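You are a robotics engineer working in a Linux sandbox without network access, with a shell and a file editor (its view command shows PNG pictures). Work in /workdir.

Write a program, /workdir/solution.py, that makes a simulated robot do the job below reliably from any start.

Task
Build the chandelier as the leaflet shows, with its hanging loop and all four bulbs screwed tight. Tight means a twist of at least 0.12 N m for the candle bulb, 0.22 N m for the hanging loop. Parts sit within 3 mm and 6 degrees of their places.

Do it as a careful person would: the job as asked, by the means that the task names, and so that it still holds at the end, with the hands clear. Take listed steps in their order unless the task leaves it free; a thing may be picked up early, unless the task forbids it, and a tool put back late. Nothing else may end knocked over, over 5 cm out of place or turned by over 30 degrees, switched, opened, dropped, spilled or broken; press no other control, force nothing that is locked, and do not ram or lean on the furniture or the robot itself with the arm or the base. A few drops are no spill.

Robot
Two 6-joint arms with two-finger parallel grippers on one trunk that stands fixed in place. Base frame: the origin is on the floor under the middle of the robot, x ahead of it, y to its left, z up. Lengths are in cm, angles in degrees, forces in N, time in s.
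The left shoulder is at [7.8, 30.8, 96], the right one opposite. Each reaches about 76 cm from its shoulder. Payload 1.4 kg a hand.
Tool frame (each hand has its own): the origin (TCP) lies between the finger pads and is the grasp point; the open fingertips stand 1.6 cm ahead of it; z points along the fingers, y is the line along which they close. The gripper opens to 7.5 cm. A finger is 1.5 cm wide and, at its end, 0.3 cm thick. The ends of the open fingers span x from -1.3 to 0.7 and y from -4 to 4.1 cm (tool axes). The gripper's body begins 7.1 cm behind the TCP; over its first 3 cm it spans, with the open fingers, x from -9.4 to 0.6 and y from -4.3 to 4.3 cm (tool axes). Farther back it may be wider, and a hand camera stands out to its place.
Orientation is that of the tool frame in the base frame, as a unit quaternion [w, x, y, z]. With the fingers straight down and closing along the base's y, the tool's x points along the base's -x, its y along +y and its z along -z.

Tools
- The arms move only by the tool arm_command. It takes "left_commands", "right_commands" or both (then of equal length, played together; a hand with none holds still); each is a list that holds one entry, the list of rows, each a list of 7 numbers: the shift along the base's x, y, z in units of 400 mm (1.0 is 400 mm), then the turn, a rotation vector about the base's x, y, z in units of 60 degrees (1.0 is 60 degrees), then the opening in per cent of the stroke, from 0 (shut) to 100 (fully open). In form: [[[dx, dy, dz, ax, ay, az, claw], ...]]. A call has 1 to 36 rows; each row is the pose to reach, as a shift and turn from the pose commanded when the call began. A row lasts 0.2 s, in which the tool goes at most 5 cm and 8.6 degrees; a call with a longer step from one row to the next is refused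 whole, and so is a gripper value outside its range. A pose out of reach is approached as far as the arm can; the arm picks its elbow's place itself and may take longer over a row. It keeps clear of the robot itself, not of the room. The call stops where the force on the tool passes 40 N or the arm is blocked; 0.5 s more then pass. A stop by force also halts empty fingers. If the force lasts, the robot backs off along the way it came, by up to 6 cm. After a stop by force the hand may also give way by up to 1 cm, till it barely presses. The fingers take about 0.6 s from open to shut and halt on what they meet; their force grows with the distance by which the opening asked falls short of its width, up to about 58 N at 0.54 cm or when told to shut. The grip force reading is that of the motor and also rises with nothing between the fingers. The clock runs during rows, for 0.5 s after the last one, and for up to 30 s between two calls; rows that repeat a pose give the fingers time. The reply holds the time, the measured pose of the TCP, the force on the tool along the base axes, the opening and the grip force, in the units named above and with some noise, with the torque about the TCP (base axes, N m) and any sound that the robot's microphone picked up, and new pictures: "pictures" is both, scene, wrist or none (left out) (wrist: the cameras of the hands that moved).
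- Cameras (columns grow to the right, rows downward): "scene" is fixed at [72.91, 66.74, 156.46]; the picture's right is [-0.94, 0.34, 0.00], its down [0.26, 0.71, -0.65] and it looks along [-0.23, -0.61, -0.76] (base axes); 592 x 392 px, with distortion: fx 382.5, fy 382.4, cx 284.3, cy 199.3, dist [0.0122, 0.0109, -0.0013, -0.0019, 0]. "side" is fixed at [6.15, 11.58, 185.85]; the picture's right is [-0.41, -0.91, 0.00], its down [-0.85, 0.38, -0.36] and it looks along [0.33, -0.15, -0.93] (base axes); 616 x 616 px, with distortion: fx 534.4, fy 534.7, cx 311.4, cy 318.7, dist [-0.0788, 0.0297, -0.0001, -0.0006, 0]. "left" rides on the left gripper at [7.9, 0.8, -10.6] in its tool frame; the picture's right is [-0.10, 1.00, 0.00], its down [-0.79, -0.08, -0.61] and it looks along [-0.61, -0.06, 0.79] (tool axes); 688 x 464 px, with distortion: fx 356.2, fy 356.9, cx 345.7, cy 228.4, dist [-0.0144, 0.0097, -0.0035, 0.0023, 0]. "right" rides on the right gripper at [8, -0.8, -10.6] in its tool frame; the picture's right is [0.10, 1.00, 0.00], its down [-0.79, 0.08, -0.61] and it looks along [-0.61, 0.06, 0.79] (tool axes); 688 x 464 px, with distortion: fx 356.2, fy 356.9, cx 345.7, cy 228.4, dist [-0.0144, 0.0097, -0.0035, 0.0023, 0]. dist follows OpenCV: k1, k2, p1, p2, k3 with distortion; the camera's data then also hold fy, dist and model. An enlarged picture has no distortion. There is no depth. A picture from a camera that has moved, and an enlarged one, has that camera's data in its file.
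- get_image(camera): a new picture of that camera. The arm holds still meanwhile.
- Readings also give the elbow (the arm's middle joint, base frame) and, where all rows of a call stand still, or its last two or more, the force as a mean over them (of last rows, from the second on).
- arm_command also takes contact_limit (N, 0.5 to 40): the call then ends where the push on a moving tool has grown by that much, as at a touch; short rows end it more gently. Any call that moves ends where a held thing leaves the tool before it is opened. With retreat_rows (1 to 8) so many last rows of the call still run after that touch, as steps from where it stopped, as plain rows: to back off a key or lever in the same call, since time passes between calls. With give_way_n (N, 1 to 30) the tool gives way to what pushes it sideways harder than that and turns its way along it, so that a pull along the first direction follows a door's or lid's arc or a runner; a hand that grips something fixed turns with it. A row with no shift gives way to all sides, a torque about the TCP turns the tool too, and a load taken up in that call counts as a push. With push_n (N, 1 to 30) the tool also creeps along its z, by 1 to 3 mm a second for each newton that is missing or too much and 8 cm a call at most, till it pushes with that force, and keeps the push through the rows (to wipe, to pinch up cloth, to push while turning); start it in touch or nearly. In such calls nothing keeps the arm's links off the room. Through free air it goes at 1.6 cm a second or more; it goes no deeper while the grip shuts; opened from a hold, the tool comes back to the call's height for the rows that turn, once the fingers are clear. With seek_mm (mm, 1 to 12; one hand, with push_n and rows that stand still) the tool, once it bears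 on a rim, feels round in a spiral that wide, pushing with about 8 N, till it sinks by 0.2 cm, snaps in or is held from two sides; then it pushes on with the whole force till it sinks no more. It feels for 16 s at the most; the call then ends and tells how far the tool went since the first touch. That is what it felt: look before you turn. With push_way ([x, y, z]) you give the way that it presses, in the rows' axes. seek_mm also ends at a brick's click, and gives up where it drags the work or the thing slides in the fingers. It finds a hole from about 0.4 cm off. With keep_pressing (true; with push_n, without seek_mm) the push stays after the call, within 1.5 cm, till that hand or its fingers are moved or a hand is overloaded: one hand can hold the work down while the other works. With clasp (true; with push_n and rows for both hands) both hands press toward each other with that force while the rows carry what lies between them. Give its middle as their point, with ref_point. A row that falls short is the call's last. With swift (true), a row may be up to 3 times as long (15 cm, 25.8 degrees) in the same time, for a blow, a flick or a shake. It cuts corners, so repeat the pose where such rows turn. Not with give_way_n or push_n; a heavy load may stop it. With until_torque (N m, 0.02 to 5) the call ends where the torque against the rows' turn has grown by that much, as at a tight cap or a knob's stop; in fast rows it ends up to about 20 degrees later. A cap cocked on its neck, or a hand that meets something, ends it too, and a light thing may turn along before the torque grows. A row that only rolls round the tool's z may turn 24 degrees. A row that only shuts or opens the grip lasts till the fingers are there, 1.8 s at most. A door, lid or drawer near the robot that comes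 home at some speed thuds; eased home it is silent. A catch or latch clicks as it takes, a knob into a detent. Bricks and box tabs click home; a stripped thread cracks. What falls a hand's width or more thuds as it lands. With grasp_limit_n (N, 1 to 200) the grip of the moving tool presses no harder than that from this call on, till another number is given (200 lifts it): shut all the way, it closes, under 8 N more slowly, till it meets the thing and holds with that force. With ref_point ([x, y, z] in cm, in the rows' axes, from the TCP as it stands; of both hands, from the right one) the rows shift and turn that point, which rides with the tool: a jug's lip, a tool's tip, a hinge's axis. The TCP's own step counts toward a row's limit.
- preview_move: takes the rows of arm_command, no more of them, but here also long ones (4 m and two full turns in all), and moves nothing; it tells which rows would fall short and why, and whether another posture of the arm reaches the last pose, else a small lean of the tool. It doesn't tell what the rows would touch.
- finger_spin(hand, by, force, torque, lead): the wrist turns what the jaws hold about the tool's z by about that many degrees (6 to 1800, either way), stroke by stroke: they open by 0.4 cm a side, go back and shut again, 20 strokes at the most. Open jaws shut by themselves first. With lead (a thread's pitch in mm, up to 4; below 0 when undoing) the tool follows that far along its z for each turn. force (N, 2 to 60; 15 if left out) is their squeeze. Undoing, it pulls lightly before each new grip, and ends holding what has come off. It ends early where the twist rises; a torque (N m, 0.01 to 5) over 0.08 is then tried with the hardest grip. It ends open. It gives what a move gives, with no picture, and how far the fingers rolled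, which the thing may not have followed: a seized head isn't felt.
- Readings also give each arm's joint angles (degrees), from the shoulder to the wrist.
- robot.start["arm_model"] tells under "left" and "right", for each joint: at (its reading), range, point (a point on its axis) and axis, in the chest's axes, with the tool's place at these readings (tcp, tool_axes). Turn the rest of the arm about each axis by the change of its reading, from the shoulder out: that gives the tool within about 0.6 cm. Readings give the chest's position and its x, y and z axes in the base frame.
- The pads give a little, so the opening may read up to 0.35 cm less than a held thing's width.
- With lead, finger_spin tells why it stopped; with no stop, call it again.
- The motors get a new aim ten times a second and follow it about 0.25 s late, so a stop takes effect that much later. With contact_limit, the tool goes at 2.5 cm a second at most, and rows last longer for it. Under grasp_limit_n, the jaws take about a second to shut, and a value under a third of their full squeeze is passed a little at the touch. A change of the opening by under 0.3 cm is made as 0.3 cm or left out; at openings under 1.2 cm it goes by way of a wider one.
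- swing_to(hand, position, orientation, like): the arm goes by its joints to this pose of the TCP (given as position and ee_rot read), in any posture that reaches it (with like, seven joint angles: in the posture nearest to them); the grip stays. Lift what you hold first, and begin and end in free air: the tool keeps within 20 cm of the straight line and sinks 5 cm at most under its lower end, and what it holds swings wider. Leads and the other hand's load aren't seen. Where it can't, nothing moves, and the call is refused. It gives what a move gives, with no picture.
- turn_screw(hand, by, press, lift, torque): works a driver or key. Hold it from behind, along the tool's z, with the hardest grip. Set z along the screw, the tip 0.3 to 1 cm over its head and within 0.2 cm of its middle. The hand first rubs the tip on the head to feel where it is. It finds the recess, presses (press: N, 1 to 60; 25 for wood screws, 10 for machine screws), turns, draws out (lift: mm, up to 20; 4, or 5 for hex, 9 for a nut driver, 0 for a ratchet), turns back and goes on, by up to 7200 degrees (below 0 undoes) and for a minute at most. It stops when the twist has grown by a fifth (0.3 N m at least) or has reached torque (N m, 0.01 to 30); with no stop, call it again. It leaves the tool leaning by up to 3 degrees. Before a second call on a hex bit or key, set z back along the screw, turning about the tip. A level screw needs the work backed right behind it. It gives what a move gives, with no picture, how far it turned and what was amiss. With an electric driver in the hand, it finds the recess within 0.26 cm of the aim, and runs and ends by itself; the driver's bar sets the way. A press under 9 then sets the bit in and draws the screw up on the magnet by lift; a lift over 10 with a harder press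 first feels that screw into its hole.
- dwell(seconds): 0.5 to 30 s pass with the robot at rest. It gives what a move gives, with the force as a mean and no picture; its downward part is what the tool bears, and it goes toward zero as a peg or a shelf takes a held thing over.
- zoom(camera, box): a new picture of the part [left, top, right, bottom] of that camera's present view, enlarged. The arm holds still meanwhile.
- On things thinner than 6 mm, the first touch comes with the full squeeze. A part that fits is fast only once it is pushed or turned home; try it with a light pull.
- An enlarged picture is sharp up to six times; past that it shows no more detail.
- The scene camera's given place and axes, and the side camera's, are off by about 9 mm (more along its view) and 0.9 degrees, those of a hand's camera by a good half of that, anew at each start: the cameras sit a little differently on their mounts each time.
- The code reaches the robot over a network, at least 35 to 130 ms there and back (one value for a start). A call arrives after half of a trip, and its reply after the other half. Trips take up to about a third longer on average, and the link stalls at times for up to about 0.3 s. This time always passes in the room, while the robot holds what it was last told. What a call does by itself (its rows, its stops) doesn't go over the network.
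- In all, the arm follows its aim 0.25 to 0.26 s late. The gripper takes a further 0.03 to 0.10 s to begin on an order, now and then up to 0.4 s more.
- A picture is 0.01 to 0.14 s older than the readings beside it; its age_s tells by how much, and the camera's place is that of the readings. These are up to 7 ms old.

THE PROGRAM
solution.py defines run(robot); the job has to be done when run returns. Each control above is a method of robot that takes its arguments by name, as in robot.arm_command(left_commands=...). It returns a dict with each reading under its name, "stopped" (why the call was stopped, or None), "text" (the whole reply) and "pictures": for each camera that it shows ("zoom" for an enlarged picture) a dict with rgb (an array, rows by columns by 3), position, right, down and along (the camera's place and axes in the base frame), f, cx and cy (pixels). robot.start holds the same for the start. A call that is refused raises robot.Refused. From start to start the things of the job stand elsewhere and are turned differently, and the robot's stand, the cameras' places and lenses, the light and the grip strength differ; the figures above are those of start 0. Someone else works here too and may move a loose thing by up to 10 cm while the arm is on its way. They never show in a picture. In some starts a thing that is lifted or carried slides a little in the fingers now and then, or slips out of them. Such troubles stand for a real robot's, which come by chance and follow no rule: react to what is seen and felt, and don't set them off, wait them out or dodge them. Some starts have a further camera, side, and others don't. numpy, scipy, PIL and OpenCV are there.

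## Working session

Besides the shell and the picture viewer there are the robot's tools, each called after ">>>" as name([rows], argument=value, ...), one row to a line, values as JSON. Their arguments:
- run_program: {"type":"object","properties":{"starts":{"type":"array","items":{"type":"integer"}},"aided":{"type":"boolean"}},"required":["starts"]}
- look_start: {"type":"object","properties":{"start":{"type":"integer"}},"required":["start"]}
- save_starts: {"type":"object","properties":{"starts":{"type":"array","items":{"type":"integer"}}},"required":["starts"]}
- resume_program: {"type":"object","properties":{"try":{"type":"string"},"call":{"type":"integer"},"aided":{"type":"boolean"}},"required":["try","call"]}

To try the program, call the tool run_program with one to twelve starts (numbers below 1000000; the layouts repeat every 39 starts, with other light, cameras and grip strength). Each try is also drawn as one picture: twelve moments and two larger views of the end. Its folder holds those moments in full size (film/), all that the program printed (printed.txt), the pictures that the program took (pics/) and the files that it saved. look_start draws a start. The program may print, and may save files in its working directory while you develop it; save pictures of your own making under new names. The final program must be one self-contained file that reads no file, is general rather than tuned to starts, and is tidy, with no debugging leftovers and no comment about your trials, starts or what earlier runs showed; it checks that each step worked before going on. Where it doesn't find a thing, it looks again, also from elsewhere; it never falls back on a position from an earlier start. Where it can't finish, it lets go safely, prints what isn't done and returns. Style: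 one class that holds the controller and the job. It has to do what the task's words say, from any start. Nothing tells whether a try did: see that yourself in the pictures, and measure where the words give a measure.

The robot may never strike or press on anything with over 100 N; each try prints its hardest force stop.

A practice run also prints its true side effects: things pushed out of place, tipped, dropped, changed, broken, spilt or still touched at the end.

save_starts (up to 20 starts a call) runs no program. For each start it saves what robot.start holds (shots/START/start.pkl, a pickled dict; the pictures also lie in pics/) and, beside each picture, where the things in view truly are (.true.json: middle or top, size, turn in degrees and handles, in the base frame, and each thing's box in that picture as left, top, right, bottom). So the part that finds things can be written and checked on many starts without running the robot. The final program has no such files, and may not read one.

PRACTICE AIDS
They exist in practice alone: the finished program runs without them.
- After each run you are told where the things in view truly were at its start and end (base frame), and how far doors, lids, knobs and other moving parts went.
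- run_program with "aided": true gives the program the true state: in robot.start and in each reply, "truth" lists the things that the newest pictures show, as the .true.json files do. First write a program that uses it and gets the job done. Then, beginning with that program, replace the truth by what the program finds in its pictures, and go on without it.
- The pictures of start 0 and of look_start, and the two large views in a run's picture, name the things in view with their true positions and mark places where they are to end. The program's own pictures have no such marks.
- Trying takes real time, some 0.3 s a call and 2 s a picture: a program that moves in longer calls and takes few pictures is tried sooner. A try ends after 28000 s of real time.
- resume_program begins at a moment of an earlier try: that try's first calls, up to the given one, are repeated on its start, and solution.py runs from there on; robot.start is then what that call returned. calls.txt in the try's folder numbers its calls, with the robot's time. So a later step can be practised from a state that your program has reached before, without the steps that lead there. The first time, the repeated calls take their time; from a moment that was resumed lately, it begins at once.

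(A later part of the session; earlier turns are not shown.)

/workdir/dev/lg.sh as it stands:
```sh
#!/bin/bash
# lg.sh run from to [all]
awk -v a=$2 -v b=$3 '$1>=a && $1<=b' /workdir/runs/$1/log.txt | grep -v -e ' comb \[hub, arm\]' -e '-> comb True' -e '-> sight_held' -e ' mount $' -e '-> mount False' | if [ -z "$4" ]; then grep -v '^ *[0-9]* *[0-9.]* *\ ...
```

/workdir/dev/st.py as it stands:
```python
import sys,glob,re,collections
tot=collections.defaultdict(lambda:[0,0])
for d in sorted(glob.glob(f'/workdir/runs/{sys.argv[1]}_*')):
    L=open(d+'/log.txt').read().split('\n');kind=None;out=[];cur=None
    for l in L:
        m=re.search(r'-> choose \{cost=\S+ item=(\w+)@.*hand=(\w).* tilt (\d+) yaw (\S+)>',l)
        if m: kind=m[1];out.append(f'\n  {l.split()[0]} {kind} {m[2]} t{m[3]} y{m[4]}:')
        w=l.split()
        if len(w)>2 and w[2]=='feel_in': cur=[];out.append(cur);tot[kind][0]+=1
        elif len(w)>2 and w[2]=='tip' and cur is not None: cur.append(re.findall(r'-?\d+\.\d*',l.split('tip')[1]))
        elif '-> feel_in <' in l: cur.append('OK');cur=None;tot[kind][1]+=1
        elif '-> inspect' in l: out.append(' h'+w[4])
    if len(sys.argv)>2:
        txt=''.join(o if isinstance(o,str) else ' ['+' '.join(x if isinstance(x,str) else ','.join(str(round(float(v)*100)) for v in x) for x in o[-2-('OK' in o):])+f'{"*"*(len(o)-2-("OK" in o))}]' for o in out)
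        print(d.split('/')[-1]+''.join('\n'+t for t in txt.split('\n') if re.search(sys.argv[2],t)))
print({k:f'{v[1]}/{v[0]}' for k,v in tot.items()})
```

View /tmp/m.png

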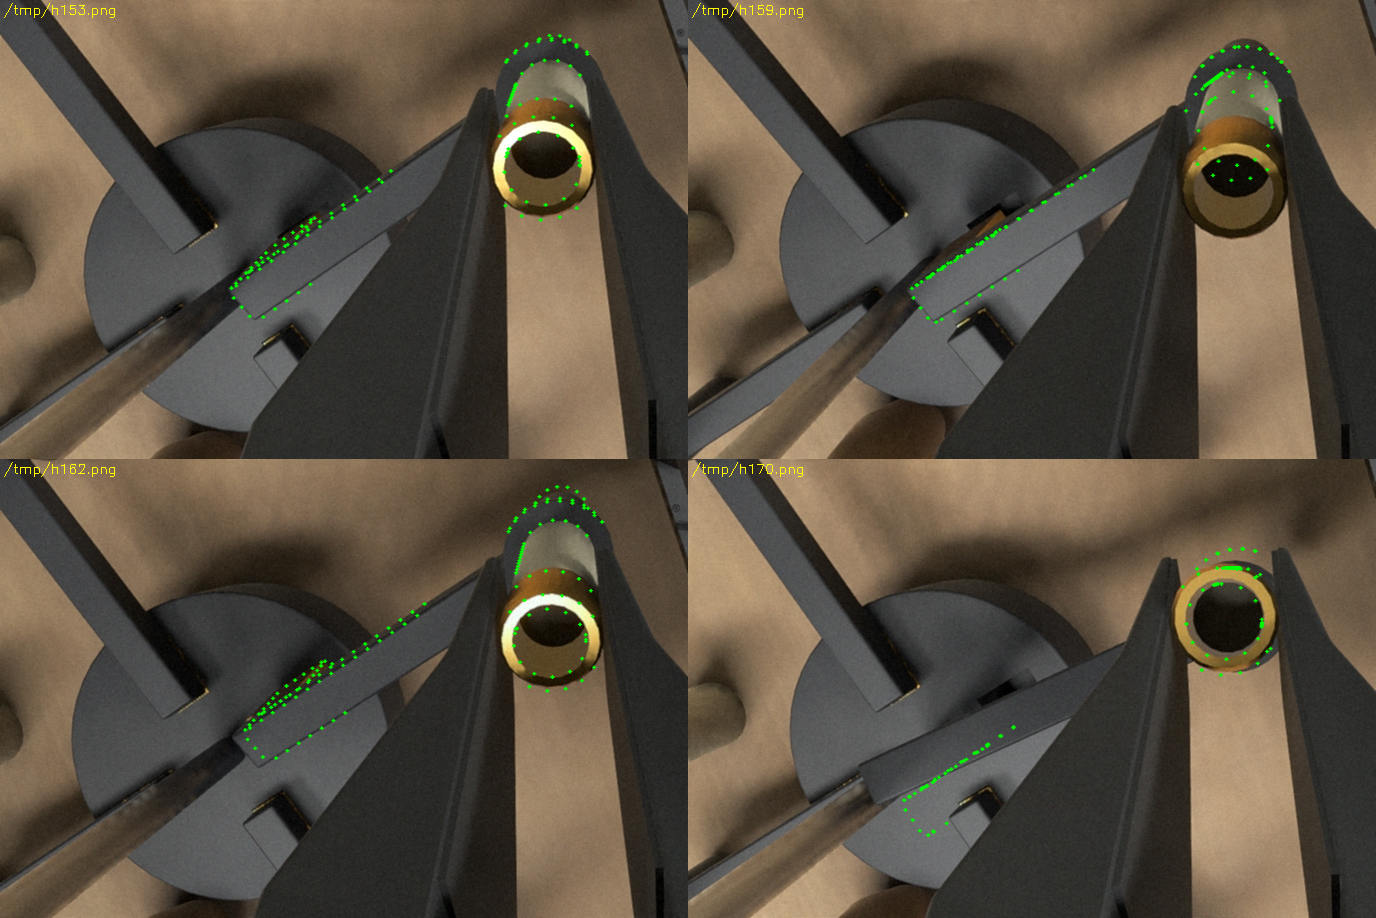

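```bash
cd /workdir/dev; for s in 20 21 24 25 27 29 30; do grep -H PRINT ../runs/030_start$s/log.txt | cut -c9-; done; n=$(grep PRINT ../runs/030_start21/log.txt | head -1 | awk '{print $1}'); W=230 ./lg.sh 030_start21 $((n-12)) $((n+32)) | head -70
```

```text
030_start20/log.txt: 860 1774.9 PRINT The chandelier is built.
030_start20/log.txt: 860 1774.9 PRINT calls 860 cpu 151 MB 363 seated 20
030_start21/log.txt: 543 1093.2 PRINT Setback: the right arm cannot reach its aim.
030_start21/log.txt: 545 1095.9 PRINT Setback: there is no better place for the candle sleeve.
030_start21/log.txt: 549 1101.5 PRINT Setback: the candle sleeve is not where it was.
030_start21/log.txt: 877 1796.2 PRINT The chandelier is built.
030_start21/log.txt: 877 1796.2 PRINT calls 877 cpu 149 MB 367 seated 20
030_start24/log.txt: 913 1863.8 PRINT The chandelier is built.
030_start24/log.txt: 913 1863.8 PRINT calls 913 cpu 181 MB 363 seated 20
030_start25/log.txt: 866 1781.1 PRINT The chandelier is built.
030_start25/log.txt: 866 1781.1 PRINT calls 866 cpu 174 MB 363 seated 20
030_start27/log.txt: 896 1839.2 PRINT The chandelier is built.
030_start27/log.txt: 896 1839.2 PRINT calls 896 cpu 164 MB 363 seated 20
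030_start29/log.txt: 326  656.4 PRINT Setback: the hanging loop does not go onto its seat.
030_start29/log.txt: 957 1935.5 PRINT The chandelier is built.
030_start29/log.txt: 957 1935.5 PRINT calls 957 cpu 169 MB 364 seated 20
030_start30/log.txt: 563 1133.3 PRINT Setback: the candle bulb does not show on its thread.
030_start30/log.txt: 568 1143.9 PRINT Setback: the candle bulb does not show on its thread.
030_start30/log.txt: 879 1796.0 PRINT The chandelier is built.
030_start30/log.txt: 879 1796.0 PRINT calls 879 cpu 165 MB 366 seated 20
 532 1071.9 fit sight_held .63 share 1.12 [.02 -. -.02 .07 .22 -.11]
 532 1071.9 fit sight_base .72 share .67 [.07 .02 .01 .19 -.26 -.04]
 532 1071.9 -> aim_at <[46.82 8.79 80.86] tilt 0 yaw 46> 
 534 1075.8 tip [-.43 -.08 -.68]
 535 1079.7 tip [-.23 -.29 -1.68]
 535 1079.7 -> feel_in <[46.58 8.5 80.86] tilt 0 yaw 46> cpu 1.1
 535 1079.7 lower
 536 1081.3 tip [.08 .15 .12]
 536 1081.3 tip [.08 .15 .12]
 536 1081.3 tip [.08 .15 .12]
 536 1081.3 -> lower True 
 538 1083.3 -> grip 3.65 
 539 1085.1 finish
 539 1085.1 inspect
 540 1085.1 fit sight_base .67 share .28 [. -.01 .09 .05 -.09 -.02]
 540 1085.1 fit sight_base .67 share .28 [.01 -.01 .08 .06 -.09 -.02]
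 540 1085.1 fit height_of .76 share .84 [.03 -.02 .06 .29 -.12 -.01]
 540 1085.1 -> height_of .06 
 540 1085.1 -> inspect .06 
 541 1086.8 mount
 541 1086.8 -> choose {cost=5.11 item=sleeve@[75.52 -39.81 76.6] seat=seat:sleeve0 hand=right grasp=<[. . 3.] tilt 52 yaw 165> opening=4.90 drop=1.80 yaw=-60.00} 
 541 1086.8 take
 543 1093.2 -> sight_loose True sleeve@[75.97 -39.72 76.76] .65 
 543 1093.2 -> take SETBACK the right arm cannot reach its aim 
 543 1093.2 -> mount SETBACK the right arm cannot reach its aim 
 543 1093.2 PRINT Setback: the right arm cannot reach its aim.
 543 1093.2 mount
 543 1093.2 -> choose {cost=inf item=sleeve@[75.96 -39.72 76.76] seat=seat:sleeve0} 
 543 1093.2 -> choose_spot {cost=inf} 
 545 1095.9 -> sight_loose True sleeve@[75.48 -39.79 76.75] .72 
 545 1095.9 -> mount SETBACK there is no better place for the candle sleeve 
 545 1095.9 PRINT Setback: there is no better place for the candle sleeve.
 545 1095.9 mount
 545 1095.9 -> choose {cost=7.83 item=sleeve@[75.48 -39.79 76.75] seat=seat:sleeve0 hand=right grasp=<[. . 3.] tilt 52 yaw 180> opening=4.90 drop=1.80 yaw=-75.00} 
 545 1095.9 take
 547 1098.6 comb [candle sleeve] [75.48 -39.79 76.75] True
 549 1101.5 -> sight_loose False sleeve@[75.48 -39.79 76.75] .01 
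 549 1101.5 -> take SETBACK the candle sleeve is not where it was 
 549 1101.5 -> mount SETBACK the candle sleeve is not where it was 
 549 1101.5 PRINT Setback: the candle sleeve is not where it was.
 549 1101.5 mount
 549 1101.5 -> choose {cost=6.77 item=sleeve@[75.37 -39.73 76.6] seat=seat:sleeve0 hand=right grasp=<[. . 3.] tilt 52 yaw 165> opening=4.90 drop=1.80 yaw=-60.00} 
 549 1101.5 take
 551 1104.5 -> sight_loose True sleeve@[75.72 -39.78 76.65] .62 
 554 1110.6 -> grip 2.39 
 555 1112.0 insert
 556 1119.5 feel_in
 558 1119.5 fit sight_held .81 share 1.19 [.2 .08 .22 -.14 .07 .32]
 558 1119.5 fit sight_base .76 share .35 [-.2 -.06 .01 .02 .08 -.01]
 558 1119.5 fit sight_base .76 share .35 [-.2 -.06 .01 .02 .07 -.01]
 558 1119.5 -> aim_at <[29.02 8.63 80.83] tilt 0 yaw 136> 
 561 1121.7 fit sight_held .86 share 1.19 [-.01 -. .01 .01 -.46 -.03]
 561 1121.7 fit sight_base .74 share .41 [-.02 -.06 -.02 -.06 .06 -.02]
 561 1121.7 fit sight_base .74 share .41 [-.02 -.06 -.02 -.06 .06 -.02]
 561 1121.7 -> aim_at <[29.02 8.59 80.79] tilt 0 yaw 136> 
 563 1125.6 tip [.04 -.09 -.15]
 564 1129.5 tip [-.02 -.18 -.97]
 564 1129.5 -> feel_in <[28.99 8.41 80.79] tilt 0 yaw 136> cpu 1.1
 564 1129.5 lower
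 565 1131.3 tip [.07 -.05 .06]
 565 1131.3 tip [.07 -.05 .06]
 565 1131.3 tip [.07 -.05 .06]
 565 1131.3 -> lower True 
 567 1133.1 -> grip 3.68 
 568 1134.9 finish
 568 1134.9 inspect
 569 1134.9 fit height_of .88 share .60 [.03 .01 .04 .04 .24 .02]
 569 1134.9 -> height_of .04 
 569 1134.9 -> inspect .04 
 569 1134.9 -> mount True cpu 2.3
```

```bash
cd /workdir/dev; python st.py 030 loop; n=$(grep PRINT ../runs/030_start30/log.txt | head -1 | awk '{print $1}'); W=200 ./lg.sh 030_start30 $((n-5)) $((n+14)) | head -60
```

```text
030_start20
  269 loop r t60 y-90: [-20,6,-17 -23,-5,-80 OK*] h0.58 h-0.02
030_start21
  289 loop r t75 y-90: [-23,5,-2 -4,-10,-66 OK] h0.64 h0.03
030_start22
  278 loop r t60 y-90: [-14,4,-44 -2,-8,-63 OK] h0.68 h0.08
030_start23
030_start24
  288 loop r t60 y-90: [-22,5,-20 -6,-9,-63 OK] h0.56 h0.04
030_start25
  287 loop r t68 y-90: [-16,12,-14 -2,-2,-63 OK] h0.58 h-0.05
030_start26
030_start27
  312 loop r t60 y-90: [-9,-1,-28 -12,4,-69 OK] h0.50 h0.08
030_start28
030_start29
  272 loop r t82 y90: [-28,20,-11 31,12,-6*] [-23,18,-12 30,2,-7] [14,-17,-4 -15,25,-5] [-28,-10,-13 33,18,-10] [-27,16,-10 42,-8,-6]
  336 loop r t82 y90: [-27,6,-15 11,-10,-24] [-22,21,-14 28,-18,-23] [-32,12,-14 18,-12,-18] [11,-30,-54 1,-18,-71 OK] h0.58 h0.09
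030_start30
  235 loop r t82 y-90: [-19,16,8 12,-23,-61 OK] h0.76 h0.07
030_start31
  238 loop r t68 y-90: [-2,6,-15 -3,3,-75 OK] h0.54 h0.06
{'arm': '52/56', 'cover': '9/35', 'column': '9/9', 'collar': '9/9', 'loop': '9/17', 'cup': '36/36', 'sleeve': '36/36'}
 558 1122.0 finish
 558 1122.0 inspect
 559 1122.0 fit sight_base .62 share .36 [-.18 -.16 .02 -.02 .01 -1.4]
 559 1122.0 fit sight_base .43 share .39 [-.02 .08 .01 .03 . .16]
 559 1122.0 fit height_of .49 share 1.00 [-.01 .04 .41 -.65 -.35 -.]
 559 1122.0 -> height_of .41 
 561 1127.9 fit sight_base .52 share .54 [.05 .02 -.02 .08 -.08 -.11]
 561 1127.9 fit height_of .50 share .96 [-. .02 .58 -.6 -.32 .02]
 561 1127.9 -> height_of .58 
 561 1127.9 -> inspect .58 cpu .9
 561 1127.9 screw bulb@[36.54 18.09 89.96]
 561 1127.9 -> choose_strokes {cost=2.15 hand=left tilt=0.00 opening=4.94 low=220.00 high=460.00 entry=440.00} 
 563 1133.3 fit sight_base .48 share .57 [-.19 -. .02 .02 .05 -1.2]
 563 1133.3 fit height_of .29 share 1.00 [-.02 .01 .98 .03 -.76 -.27]
 563 1133.3 -> screw SETBACK the candle bulb does not show on its thread 
 563 1133.3 -> finish SETBACK the candle bulb does not show on its thread cpu 1.3
 563 1133.3 -> mount SETBACK the candle bulb does not show on its thread cpu 6.8
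 563 1133.3 PRINT Setback: the candle bulb does not show on its thread.
 563 1133.3 mount
 563 1133.3 finish
 563 1133.3 inspect
 564 1133.3 fit sight_base .49 share .57 [-.06 .02 .02 .03 .02 -.29]
 564 1133.3 fit height_of .17 share 1.00 [-.01 .01 .53 -.01 -.4 -.03]
 566 1138.7 fit sight_base .49 share .51 [.17 -.03 .01 .07 -.01 1.35]
 566 1138.7 fit height_of .48 share .92 [. .04 .48 -.4 .17 -.01]
 566 1138.7 -> height_of .48 
 566 1138.7 -> inspect .48 cpu .8
 566 1138.7 screw bulb@[36.5 18.05 89.86]
 566 1138.7 -> choose_strokes {cost=2.15 hand=left tilt=0.00 opening=4.94 low=220.00 high=460.00 entry=440.00} 
 568 1143.9 fit sight_base .52 share .55 [-.08 .06 .02 -. .02 -.99]
 568 1143.9 fit height_of .26 share 1.00 [-. .01 1.02 .21 -.89 -.04]
 568 1143.9 -> screw SETBACK the candle bulb does not show on its thread 
 568 1143.9 -> finish SETBACK the candle bulb does not show on its thread cpu 1.2
 568 1143.9 -> mount SETBACK the candle bulb does not show on its thread cpu 1.2
 568 1143.9 PRINT Setback: the candle bulb does not show on its thread.
 568 1143.9 mount
 568 1143.9 finish
 568 1143.9 inspect
 569 1143.9 fit sight_base .52 share .57 [-.06 .01 -. .02 .01 -.27]
 569 1143.9 fit height_of .28 share 1.00 [-.02 .01 1.03 .26 -.83 -.04]
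 571 1148.6 fit sight_base .55 share .45 [.21 .04 .04 -.18 .04 1.2]
 571 1148.6 fit height_of .43 share .96 [-. .04 .6 -.65 -.32 .06]
 571 1148.6 -> height_of .60 
 571 1148.6 -> inspect .60 cpu .8
 571 1148.6 screw bulb@[36.61 18.2 89.99]
 571 1148.6 -> choose_strokes {cost=2.15 hand=left tilt=0.00 opening=4.94 low=220.00 high=460.00 entry=440.00} 
 573 1153.0 fit sight_base .46 share .62 [-.05 -.16 -.04 -. -.03 .8]
 573 1153.0 fit height_of .36 share 1.00 [-. .02 .93 .03 -.29 .03]
 573 1153.0 -> height_of .93 
 576 1158.7 -> grip 3.22 
 577 1161.3 -> twist -.04 
```

```bash
cd /workdir; wc -l src/*; cat src/h_control.py
```

```text
    85 src/a_geom.py
   189 src/b_shape.py
   215 src/c_see.py
   127 src/d_arm.py
   179 src/e_parts.py
   271 src/f_map.py
   131 src/g_room.py
   179 src/h_control.py
   237 src/i_look.py
   251 src/j_plan.py
   302 src/k_skills.py
   147 src/l_job.py
  2313 total
# ---------------------------------------------------------------- the job

SURVEY = np.array([(9, 13, 99, 52, 51, 105), (-8, 26, 89, 74, 36, 70), (-23, 29, 73, 77, 51, 99), (-21, 29, 65, 71, 78, 109),
                   (21, 41, 40, 77, 101, 107), (26, 34, 63, 52, 92, -80), (32, -2, 122, 53, 141, -85),
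                   (74, 0, 116, 79, 129, -74), (8, -24, 131, 58, 130, -103), (-21, 12, 85, 67, 112, -50)], float)
MARGIN, FLIGHT, HOVER = 2.4, 8.5, 2.0
TIPPING, WRIST_DRAG = 7.0, 0.11
# A sweep into a seat at four moments: the share of the tipping, the way ahead and the depth (cm), and the push (N).
SWEEP = ((1.0, 1.0, 0.0, 0.0), (-0.2, 0.1, 0.05, 0.0), (0.2, 0.3, 0.6, 0.7), (0.3, 1.8, 1.0, 0.0))
NO_FORCE = np.zeros(3)


class Setback(Exception):
    """A step has not worked and has to be planned anew."""


class Builder:
    """Controls the two arms and builds the chandelier with them."""

    def __init__(self, robot):
        self.robot, self.state = robot, dict(robot.start)
        self.random = np.random.default_rng(0)
        self.arms = {hand: Record(errors=ERROR_MEAN.copy(), aimed=self.read(hand), sides=np.zeros(6), play=0.0,
                                  opening=self.state[hand + "_opening"], item=None, held=None, source=None,
                                  parked=False, clear=0.0, trunk=trunk_for(hand),
                                  lens=view_of(robot.start["pictures"][hand]))
                     for hand in SIDE}
        self.table = Record(near=0.0, right=-56.0, left=56.0, top=TABLE + 14)
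        self.things, self.hub, self.site, self.steps = [], None, None, leaflet_steps()
        self.setbacks, self.seats_in_doubt = 0, False

    # ------------------------------------------------------------ moving

    def call(self, control, **arguments):
        try:
            reply = getattr(self.robot, control)(**arguments)
        except self.robot.Refused as refusal:
            raise Setback(f"a call was refused: {refusal}") from refusal
        self.state.update({name: value for name, value in reply.items() if name != "pictures"})
        return reply

    def read(self, hand):
        w, x, y, z = self.state[hand + "_ee_rot"]
        return pose(self.state[hand + "_position"], Rotation.from_quat([x, y, z, w]).as_matrix())

    def joints(self, hand):
        return joints_for(hand, self.read(hand))

    def tool(self, hand):
        return true_tool(hand, self.joints(hand), self.arms[hand].errors, self.arms[hand].play)

    def send(self, hand, tools, **options):
        """Command a list of poses, one a row. Returns why the arm was stopped, if it was."""
        arm = self.arms[hand]
        arm.parked, claw = False, float(np.clip(100 * arm.opening / STROKE, 0, 100))
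        for first in range(0, len(tools), 36):
            part = tools[first:first + 36]
            rows = [[*(gap(tool, arm.aimed) / ([40] * 3 + [60] * 3)).tolist(), claw] for tool in part]
            stopped = self.call("arm_command", **{hand + "_commands": [rows]}, **options)["stopped"]
            arm.aimed = self.read(hand) if stopped or "seek_mm" in options else part[-1]
            if arm.item:
                arm.item.frame = self.tool(hand) @ arm.held
            if stopped:
                return stopped
        return None

    def follow(self, hand, path, force=None, stride=4.7, hold=0, **options):
        """Take the joints along a path, in free air or with the held thing's tip exerting a force (N)."""
        arm, path = self.arms[hand], np.array(path)
        start = last = self.joints(hand)
        sides = []
        for joints in path:
            moving = np.abs(joints - last) > 0.04
            arm.sides, last = np.where(moving, np.sign(joints - last), arm.sides), np.where(moving, joints, last)
            sides.append(arm.sides)
        loads = [(np.zeros(3), NO_FORCE if force is None else force)]
        if arm.item:
            sort = arm.item.kind
            loads = [(carry(arm.held, sort.tip), loads[0][1]), (carry(arm.held, sort.shape.middle), sort.weight * Z)]
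        tools = [arm.aimed]
        for tool in links(hand, joint_commands(hand, path, np.array(sides), loads))[3]:
            step = gap(tool, tools[-1])
            count = int(max(length(step[:3]) / stride, length(step[3:]) / 8.3)) + 1
            tools += [nudge(tools[-1], step * (k + 1) / count) for k in range(count)]
        stopped = self.send(hand, tools[1:] + tools[-1:] * hold, **options)
        slews = np.r_[start[0], path[:-2, 0] if not stopped else (), self.joints(hand)[0]]
        for change in np.diff(slews):
            arm.play = float(np.clip(arm.play + change / arm.errors[14], -1, 1))
        if stopped and not options:
            raise Setback(f"the {hand} arm was stopped: {stopped}")
        if force is None:
            miss = gap(self.read(hand), links(hand, path[-1])[3])
            arm.aimed = nudge(arm.aimed, 0.35 * miss / max(1, length(miss[:3])))
        return stopped

    def readings(self, hand, tools):
        """Joint readings for true tool poses that are passed in this order."""
        arm = self.arms[hand]
        change = readings_for(hand, tools[-1], arm.errors, arm.play)[0] - self.joints(hand)[0]
        path = readings_for(hand, tools, arm.errors, np.sign(change) if abs(change) > 0.1 else arm.play)
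        if joint_room(path).min() < min(-1.5, joint_room(self.joints(hand)) - 0.5):
            raise Setback(f"the {hand} arm cannot reach its aim")
        return path

    def glide(self, hand, goal, pace=1.5, **how):
        """Move the tool straight to a pose, by the pace (cm) a row, and ease it in there."""
        start = self.tool(hand)
        step = gap(goal, start)
        count = int(max(length(step[:3]) / pace, length(step[3:]) / 6)) + 1
        shares = np.r_[1:count, count - np.array([0.45, 0.12, 0])] / count
        return self.follow(hand, self.readings(hand, np.array([nudge(start, step * share) for share in shares])), **how)

    def rise(self, hand, height):
        """Lift the tool straight by the height, or as far as the arm reaches."""
        tools = np.array([raised(self.tool(hand), lift) for lift in np.linspace(height, 0, 12)[:-1]])
        reachable = joint_room(readings_for(hand, tools, self.arms[hand].errors)) > 0
        if reachable.any():
            self.glide(hand, tools[reachable.argmax()])

    def draw_back(self, hand):
        """Rise again to the height from which the hand has come down."""
        height = self.arms[hand].clear - self.tool(hand)[2, 3]
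        if height > 0.6:
            self.rise(hand, height)

    def grip(self, hand, opening, squeeze=200):
        self.arms[hand].opening = min(opening, STROKE)
        self.send(hand, [self.arms[hand].aimed], grasp_limit_n=squeeze)
        return self.state[hand + "_opening"]

    def release(self, hand, opening):
        """Take the strain off the arm and open the fingers."""
        with contextlib.suppress(Setback):
            self.follow(hand, [self.joints(hand)], NO_FORCE, 0.6)
        self.grip(hand, opening)

    def travel(self, hand, goal, opening=None):
        """Take an arm round everything to a pose or posture, with the other arm at rest."""
        arm = self.arms[hand]
        if goal is not PARK:
            self.park(OTHER[hand])
        start = self.joints(hand)
        goal = goal if np.ndim(goal) == 1 else self.readings(hand, goal[None])[0]
        now = self.state[hand + "_opening"]
        opening = arm.opening if opening is None else min(opening, STROKE)
        balls = [hand_balls(now)] + ([hand_balls(opening)[:-len(BODY_BALLS)]] if abs(opening - now) > 0.5 and not arm.item else [])
        if arm.item:
            skin = carry(arm.held, arm.item.shape.skin)
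            balls[1:] = [np.c_[skin, np.full(len(skin), 0.2)]]
        balls, obstacles, ends = np.vstack(balls), self.others(arm.item), np.array([start, goal])
        at_ends, places = self.rooms(hand, ends, balls, obstacles), links(hand, ends)[3][:, :3, 3]
        margins = np.r_[FLIGHT, np.full(at_ends.shape[1] - 1, MARGIN)]

        def free(joints, care):
            """The room that is needed grows with the distance from either end, and a load stays over the table."""
            tcp = links(hand, joints)[3][:, :3, 3]
            away = np.linalg.norm(tcp[:, None] - places, axis=2)[..., None]
            needed = np.minimum(at_ends, 0.7 * at_ends) - 0.1 + margins * care ** 2 * away / 20
            over_table = tcp[:, 0] > min(self.table.near + 5, places[:, 0].min() - 3) if arm.item else True
            return (self.rooms(hand, joints, balls, obstacles) > np.minimum(needed.min(1), care * margins)).all(1) & over_table

        for care in (1.0, 0.7, 0.4):
            way = find_way(hand, start, goal, functools.partial(free, care=care), self.random)
            if way:
                break
        else:
            raise Setback(f"there is no free way for the {hand} arm")
        path = np.vstack([joint_steps(hand, one, other, 1.0) for one, other in zip([start] + way, way)])
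        chosen = [0]
        while chosen[-1] < len(path) - 1:
            chosen.append(min(chosen[-1] + int(np.clip(min(chosen[-1] + 2, len(path) - chosen[-1]) / 2, 1, 4)), len(path) - 1))
        arm.opening, arm.clear = opening, 0.0
        self.follow(hand, path[chosen])
        arm.clear = self.tool(hand)[2, 3]

    def park(self, hand):
        if not self.arms[hand].parked:
            self.travel(hand, PARK)
            self.arms[hand].parked = True
```

```bash
cd /workdir; cat src/i_look.py
```

```text
    # ------------------------------------------------------------ looking

    def look(self, hand, at=None, half=5.0):
        """A view by a hand's camera: the whole picture, or an enlarged one that spans half (cm) round a point."""
        arm = self.arms[hand]
        if at is None:
            picture = self.call("get_image", camera=hand)["pictures"][hand]
        else:
            lens = arm.lens
            lens.frame = camera_pose(hand, self.joints(hand), arm.errors, arm.play)
            pixel, depth = project(lens, at)
            span = lens.size * min(half * lens.f / depth / lens.size[1], 0.5)
            pixel = np.clip(pixel, span, lens.size - span)
            picture = self.call("zoom", camera=hand, box=[round(v) for v in np.r_[pixel - span, pixel + span]])["pictures"]["zoom"]
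        view = view_of(picture)
        view.hand, view.play, view.opening = hand, arm.play, self.state[hand + "_opening"]
        view.joints, view.mount = joints_for(hand, view.frame @ inverse(MOUNT[hand])), nudge(MOUNT[hand], arm.errors[15:])
        view.frame = camera_pose(hand, view.joints, arm.errors, arm.play)
        block_view(view, self.things)
        return view

    def look_at(self, point, distance=30.0, hands=SIDE):
        """Take a camera to some place from which it sees a point from about this distance, and look."""
        choices = []
        for hand in hands:
            axes = aim(self.random.uniform(-180, 180, 300), self.random.uniform(-25, 55, 300))
            rays = axes @ unit([-0.31, 0, 0.95]) * distance * self.random.uniform(0.8, 1.3, (300, 1))
            tools = poses(point - rays - axes @ MOUNT[hand][:3, 3], axes)
            costs = self.stand_costs(hand, tools, [0], self.arms[hand].opening, self.things, 2.0)
            costs += 6 * np.abs(unit(rays)[:, 2] + 0.88) + self.random.uniform(0, 1, 300) + self.arms[hand].parked
            choices.append((costs.min(), hand, tools[costs.argmin()]))
        cost, hand, tool = min(choices, key=lambda choice: choice[0])
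        if np.isinf(cost):
            return None
        self.travel(hand, tool)
        return self.look(hand)

    def missing(self, sorts=AT_START):
        """The kinds of which not all are known."""
        return [sort for sort in sorts if sum(item.kind is sort for item in self.things) < sort.count]

    def search(self, views, sorts, least, centres=None, fallen=False):
        """Add the missing things of these kinds that the views show."""
        wanted = [(sort, rest) for sort in self.missing(sorts) for rest in sort.rests + sort.fallen * fallen]
        if centres is None:
            centres = list(itertools.product(np.arange(22, 80, TILE), np.arange(-64, 70, TILE)))
        for item in discover(views, self.things, wanted, centres, least) if wanted else ():
            if self.missing([item.kind]) and not self.off_table(item):
                self.things.append(item)

    def off_table(self, item):
        """Whether a thing lies past the table's edges, once these are known."""
        x, y, _ = middle_of(item)
        return self.table.top == TABLE and (x < self.table.near - 1 or not self.table.right + 2 < y < self.table.left - 2)

    def weed(self, views):
        """Forget the things that the views do not bear out, and those that lie in a likelier one."""
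        rate(views, self.things)
        kept = []
        for item in sorted(self.things, key=lambda item: -item.rating):
            if item.rating > 0.33 and not self.off_table(item) and all(overlap(item, other) < 0.8 for other in kept):
                kept.append(item)
        self.things = kept

    def comb(self, sorts, near, fallen=False):
        """Look all over the table, beginning near a point, till no thing of these kinds is missing."""
        xs = np.arange(self.table.near + 9, 75, 18)
        spots = [np.array([x, y, TABLE]) for x in xs for y in np.linspace(self.table.right + 10, self.table.left - 10, 6)]
        views = []
        for spot in [np.r_[near[:2], TABLE]] * 2 + sorted(spots, key=lambda spot: length(spot - near)):
            view = self.look_at(spot) if self.missing(sorts) else None
            if view:
                views = views[-1:] + [view]
                self.search([view], sorts, 0.48, fallen=fallen)
                self.search(views, sorts, 0.4, [spot], fallen)
        return not self.missing(sorts)

    def survey(self):
        """Look over the table with both hands: this finds the things and tells the errors of the arms."""
        views, errors = [], {hand: arm.errors for hand, arm in self.arms.items()}
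        covariance = {hand: np.diag(ERROR_SPREAD ** 2) for hand in SIDE}
        for hand, posture in itertools.product(SIDE, SURVEY):
            self.travel(hand, posture, 0.0)
            view = self.look(hand)
            slopes = camera_slopes(view, errors[hand])[1]
            register(view, self.things, slopes @ covariance[hand] @ slopes.T + np.diag((3 * SLACK) ** 2))
            views.append(view)
            for stage in range(2):
                trace(view, self.things, 7)
                covariance = adjust(views, self.things, errors)
                self.weed(views)
                if not stage:
                    self.search([view], AT_START, 0.48)
            view.maps.clear()
            self.arms[hand].errors = errors[hand]
        for play in (5, 0):
            for view in views:
                trace(view, self.things, play)
            adjust(views, self.things, errors)
            for item in self.things if play else ():
                polish(views_of(views, item), item)
        for hand in SIDE:
            self.arms[hand].errors = errors[hand]
        self.table = table_bounds(views)
        self.weed(views)
        self.search(views, AT_START, 0.36)
        self.things += find_leaflet(views, self.things)
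        self.comb(AT_START, np.array([40.0, 0.0, TABLE]))
        for full in [item for item in self.things if item.kind is FULL_RACK]:
            rack = thing(RACK, full.frame)
            self.things = [item for item in self.things if item is not full] + [rack]
            self.things += [thing(ARM, rack.frame @ place, rack) for place in RACK_PLACES]
        self.hub = next((item for item in self.things if item.kind is HUB), None)
        return True

    def forget(self, item):
        self.things = [other for other in self.things if other is not item]

    def sight_loose(self, view, item):
        """Bring a loose thing's place up to date from a view. Returns whether it is there; if not, it is looked for."""
        before = item.frame
        share = outline(view, item.shape, before, item).share
        polish([view], item, (1.0, 1.0, 0.1, 0.3, 0.3, 10.0), play=1.0)
        if item.rating > 0.4 and item.sightings > min(0.25, 0.6 * share):
            return True
        item.frame = before
        if item.seat:
            self.seats_in_doubt = True
            return False
        self.forget(item)
        centres = [middle_of(item)[:2] + TILE * np.array(tile) for tile in itertools.product((-0.5, 0.5), repeat=2)]
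        self.search([view], [item.kind], 0.42, centres, True)
        self.comb([item.kind], middle_of(item), True)
        return False

    def sight_held(self, hand, views):
        """Measure in some views how the hand holds its thing. Returns whether they show it."""
        arm = self.arms[hand]
        grip = np.array(arm.item.kind.grips[0][0], float)
        pivot = carry(arm.held, grip)
        inner = [Record(**{**vars(view), "frame": view.mount}) for view in views]
        for view in inner:
            block_view(view, [])
        rolls = np.outer((0, -5, 5) if arm.item.kind is BULB else (0,), np.cross(Y, arm.held[:3, 2]))
        for angles, play in (((0, -6, 6), 0.6), ((-40, -28, -16, 0, 16, 28, 40), 1.5)):
            starts = [pose(pivot, turn(Y * angle + roll)) @ pose(-pivot) @ arm.held for angle in angles for roll in rolls]
            held, rating, _ = best_fit(inner, arm.item.shape, starts, IN_HAND, pivot=grip, play=play)
            if rating > 0.3:
                arm.held, arm.item.frame = held, self.tool(hand) @ held
                return True
        return False

    def group(self, base=None):
        """A base with all that sits on it; for the hub, the whole chandelier."""
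        base = base or self.hub
        return [base] + [item for item in self.things if item.seat and (base is self.hub or self.base_of(item.seat) is base)]

    def base_of(self, place):
        return place.base.part if place.base else self.hub

    def sight_base(self, views, base, point, turns=(0,), play=0.8):
        """Measure in some views where the hub or an arm stands, most closely near a point.

        Returns its pose as these views have it, or None if they show that it is not there."""
        group, back = self.group(base), inverse(base.frame)
        whole = union(*[moved(item.shape, back @ item.frame) for item in group])
        for view in views:
            block_view(view, [item for item in self.things if not any(item is member for member in group)])
        frame, pivot, share = base.frame, carry(back, point), outline(views[0], whole, base.frame).share
        if share > 0.12:
            starts = [spun(frame, point, angle) for angle in turns]
            fits = [best_fit(views, whole, starts, (0.6, 0.6, 0.15, 0.3, 0.3, 2.0), COARSE[2:] + FINE[3:], pivot=pivot, play=some)
                    for some in ((play,) if share > 0.4 or len(turns) > 1 else (play, 0.0))]
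            frame, rating, _ = max(fits, key=lambda result: result[1])
            sure = 0.34 - 0.005 * len(group)
            if rating < (sure if share > 0.5 or len(turns) > 1 else 0.14):
                return None
            level = pose(np.r_[carry(frame, pivot)[:2], point[2]], turn(Z * heading(frame[:3, 0]))) @ pose(-pivot)
            for item in group if rating > sure else ():
                item.frame = level @ back @ item.frame
        for view in views:
            block_view(view, self.things)
        return fit(views, base.shape, frame, (0.06, 0.06, 0.04, 0.05, 0.05, 0.3), FINE[3:], base, pivot)

    def find_chandelier(self):
        """Look for the chandelier where it has got to, and then for each of its arms."""
        for play in (3.0, 6.0, 11.0, 11.0):
            view = self.look_at(self.hub.frame[:3, 3] + 4 * Z, 34)
            if view and self.sight_base([view], self.hub, self.hub.frame[:3, 3], np.arange(-45, 45, 5), play) is not None:
                for place in (place for place in self.steps[0] if place.part):
                    self.sight_base([view], place.part, middle_of(place.part))
                return
        raise Setback("the chandelier is not where it stood")

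    def find_seats(self):
        """Forget how the arms were seen to sit in the hub, and look for the chandelier anew."""
        for place in (place for place in self.steps[0] if place.part):
            change = self.seat_pose(place) @ inverse(place.part.frame)
            for item in self.group(place.part):
                item.frame = change @ item.frame
        self.find_chandelier()
        self.seats_in_doubt = False

    def height_of(self, view, item):
        """How far above its seat a view shows a part; None if it does not show it there."""
        place, base = item.seat, self.base_of(item.seat)
        item.seat = None
        frame = self.sight_base([view], base, middle_of(item))
        item.seat = place
        if frame is None:
            return None
        seated = pose((frame @ place.frame)[:3, 3], item.frame[:3, :3])
        starts = [raised(seated, lift) for lift in np.arange(0, min(place.mouth, 5.0), 0.5)]
        spread = (0.06, 0.06, 0.5, 1.0, 1.0, 2.0 if place.kind is ARM else 15.0)
        found, rating, share = best_fit([view], item.shape, starts, spread, FINE, item, pivot=np.zeros(3))
        if rating < 0.45 and place.kind is LOOP:
            starts = [spun(start, start[:3, 3], yaw) for start in starts for yaw in range(0, 180, 20)]
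            found, rating, share = best_fit([view], item.shape, starts, spread, FINE, item, pivot=np.zeros(3))
        if rating < 0.3 or share < 0.15:
            return None
        axes = turn(Z * heading(found[:3, 0]))
        item.frame = pose(self.seat_pose(place)[:3, 3] + found[:3, 3] - seated[:3, 3], axes)
        return found[2, 3] - seated[2, 3]

    def inspect(self, item, expected=0.0):
        """How far above its seat a part is. Unless the first look shows what is expected, more are taken."""
        heights = []
        for attempt in range(4):
            hand = min(SIDE, key=lambda hand: self.arms[hand].parked)
            view = self.look_at(middle_of(item), 24) if attempt else self.look(hand)
            height = self.height_of(view, item) if view else None
            heights += [] if height is None else [height]
            if len(heights) > 1 or heights and abs(heights[0] - expected) < 0.2:
                return min(heights, key=lambda height: abs(height - expected))
            if attempt == 1 and not heights:
                self.find_seats()
        return heights[0] if heights else None
```

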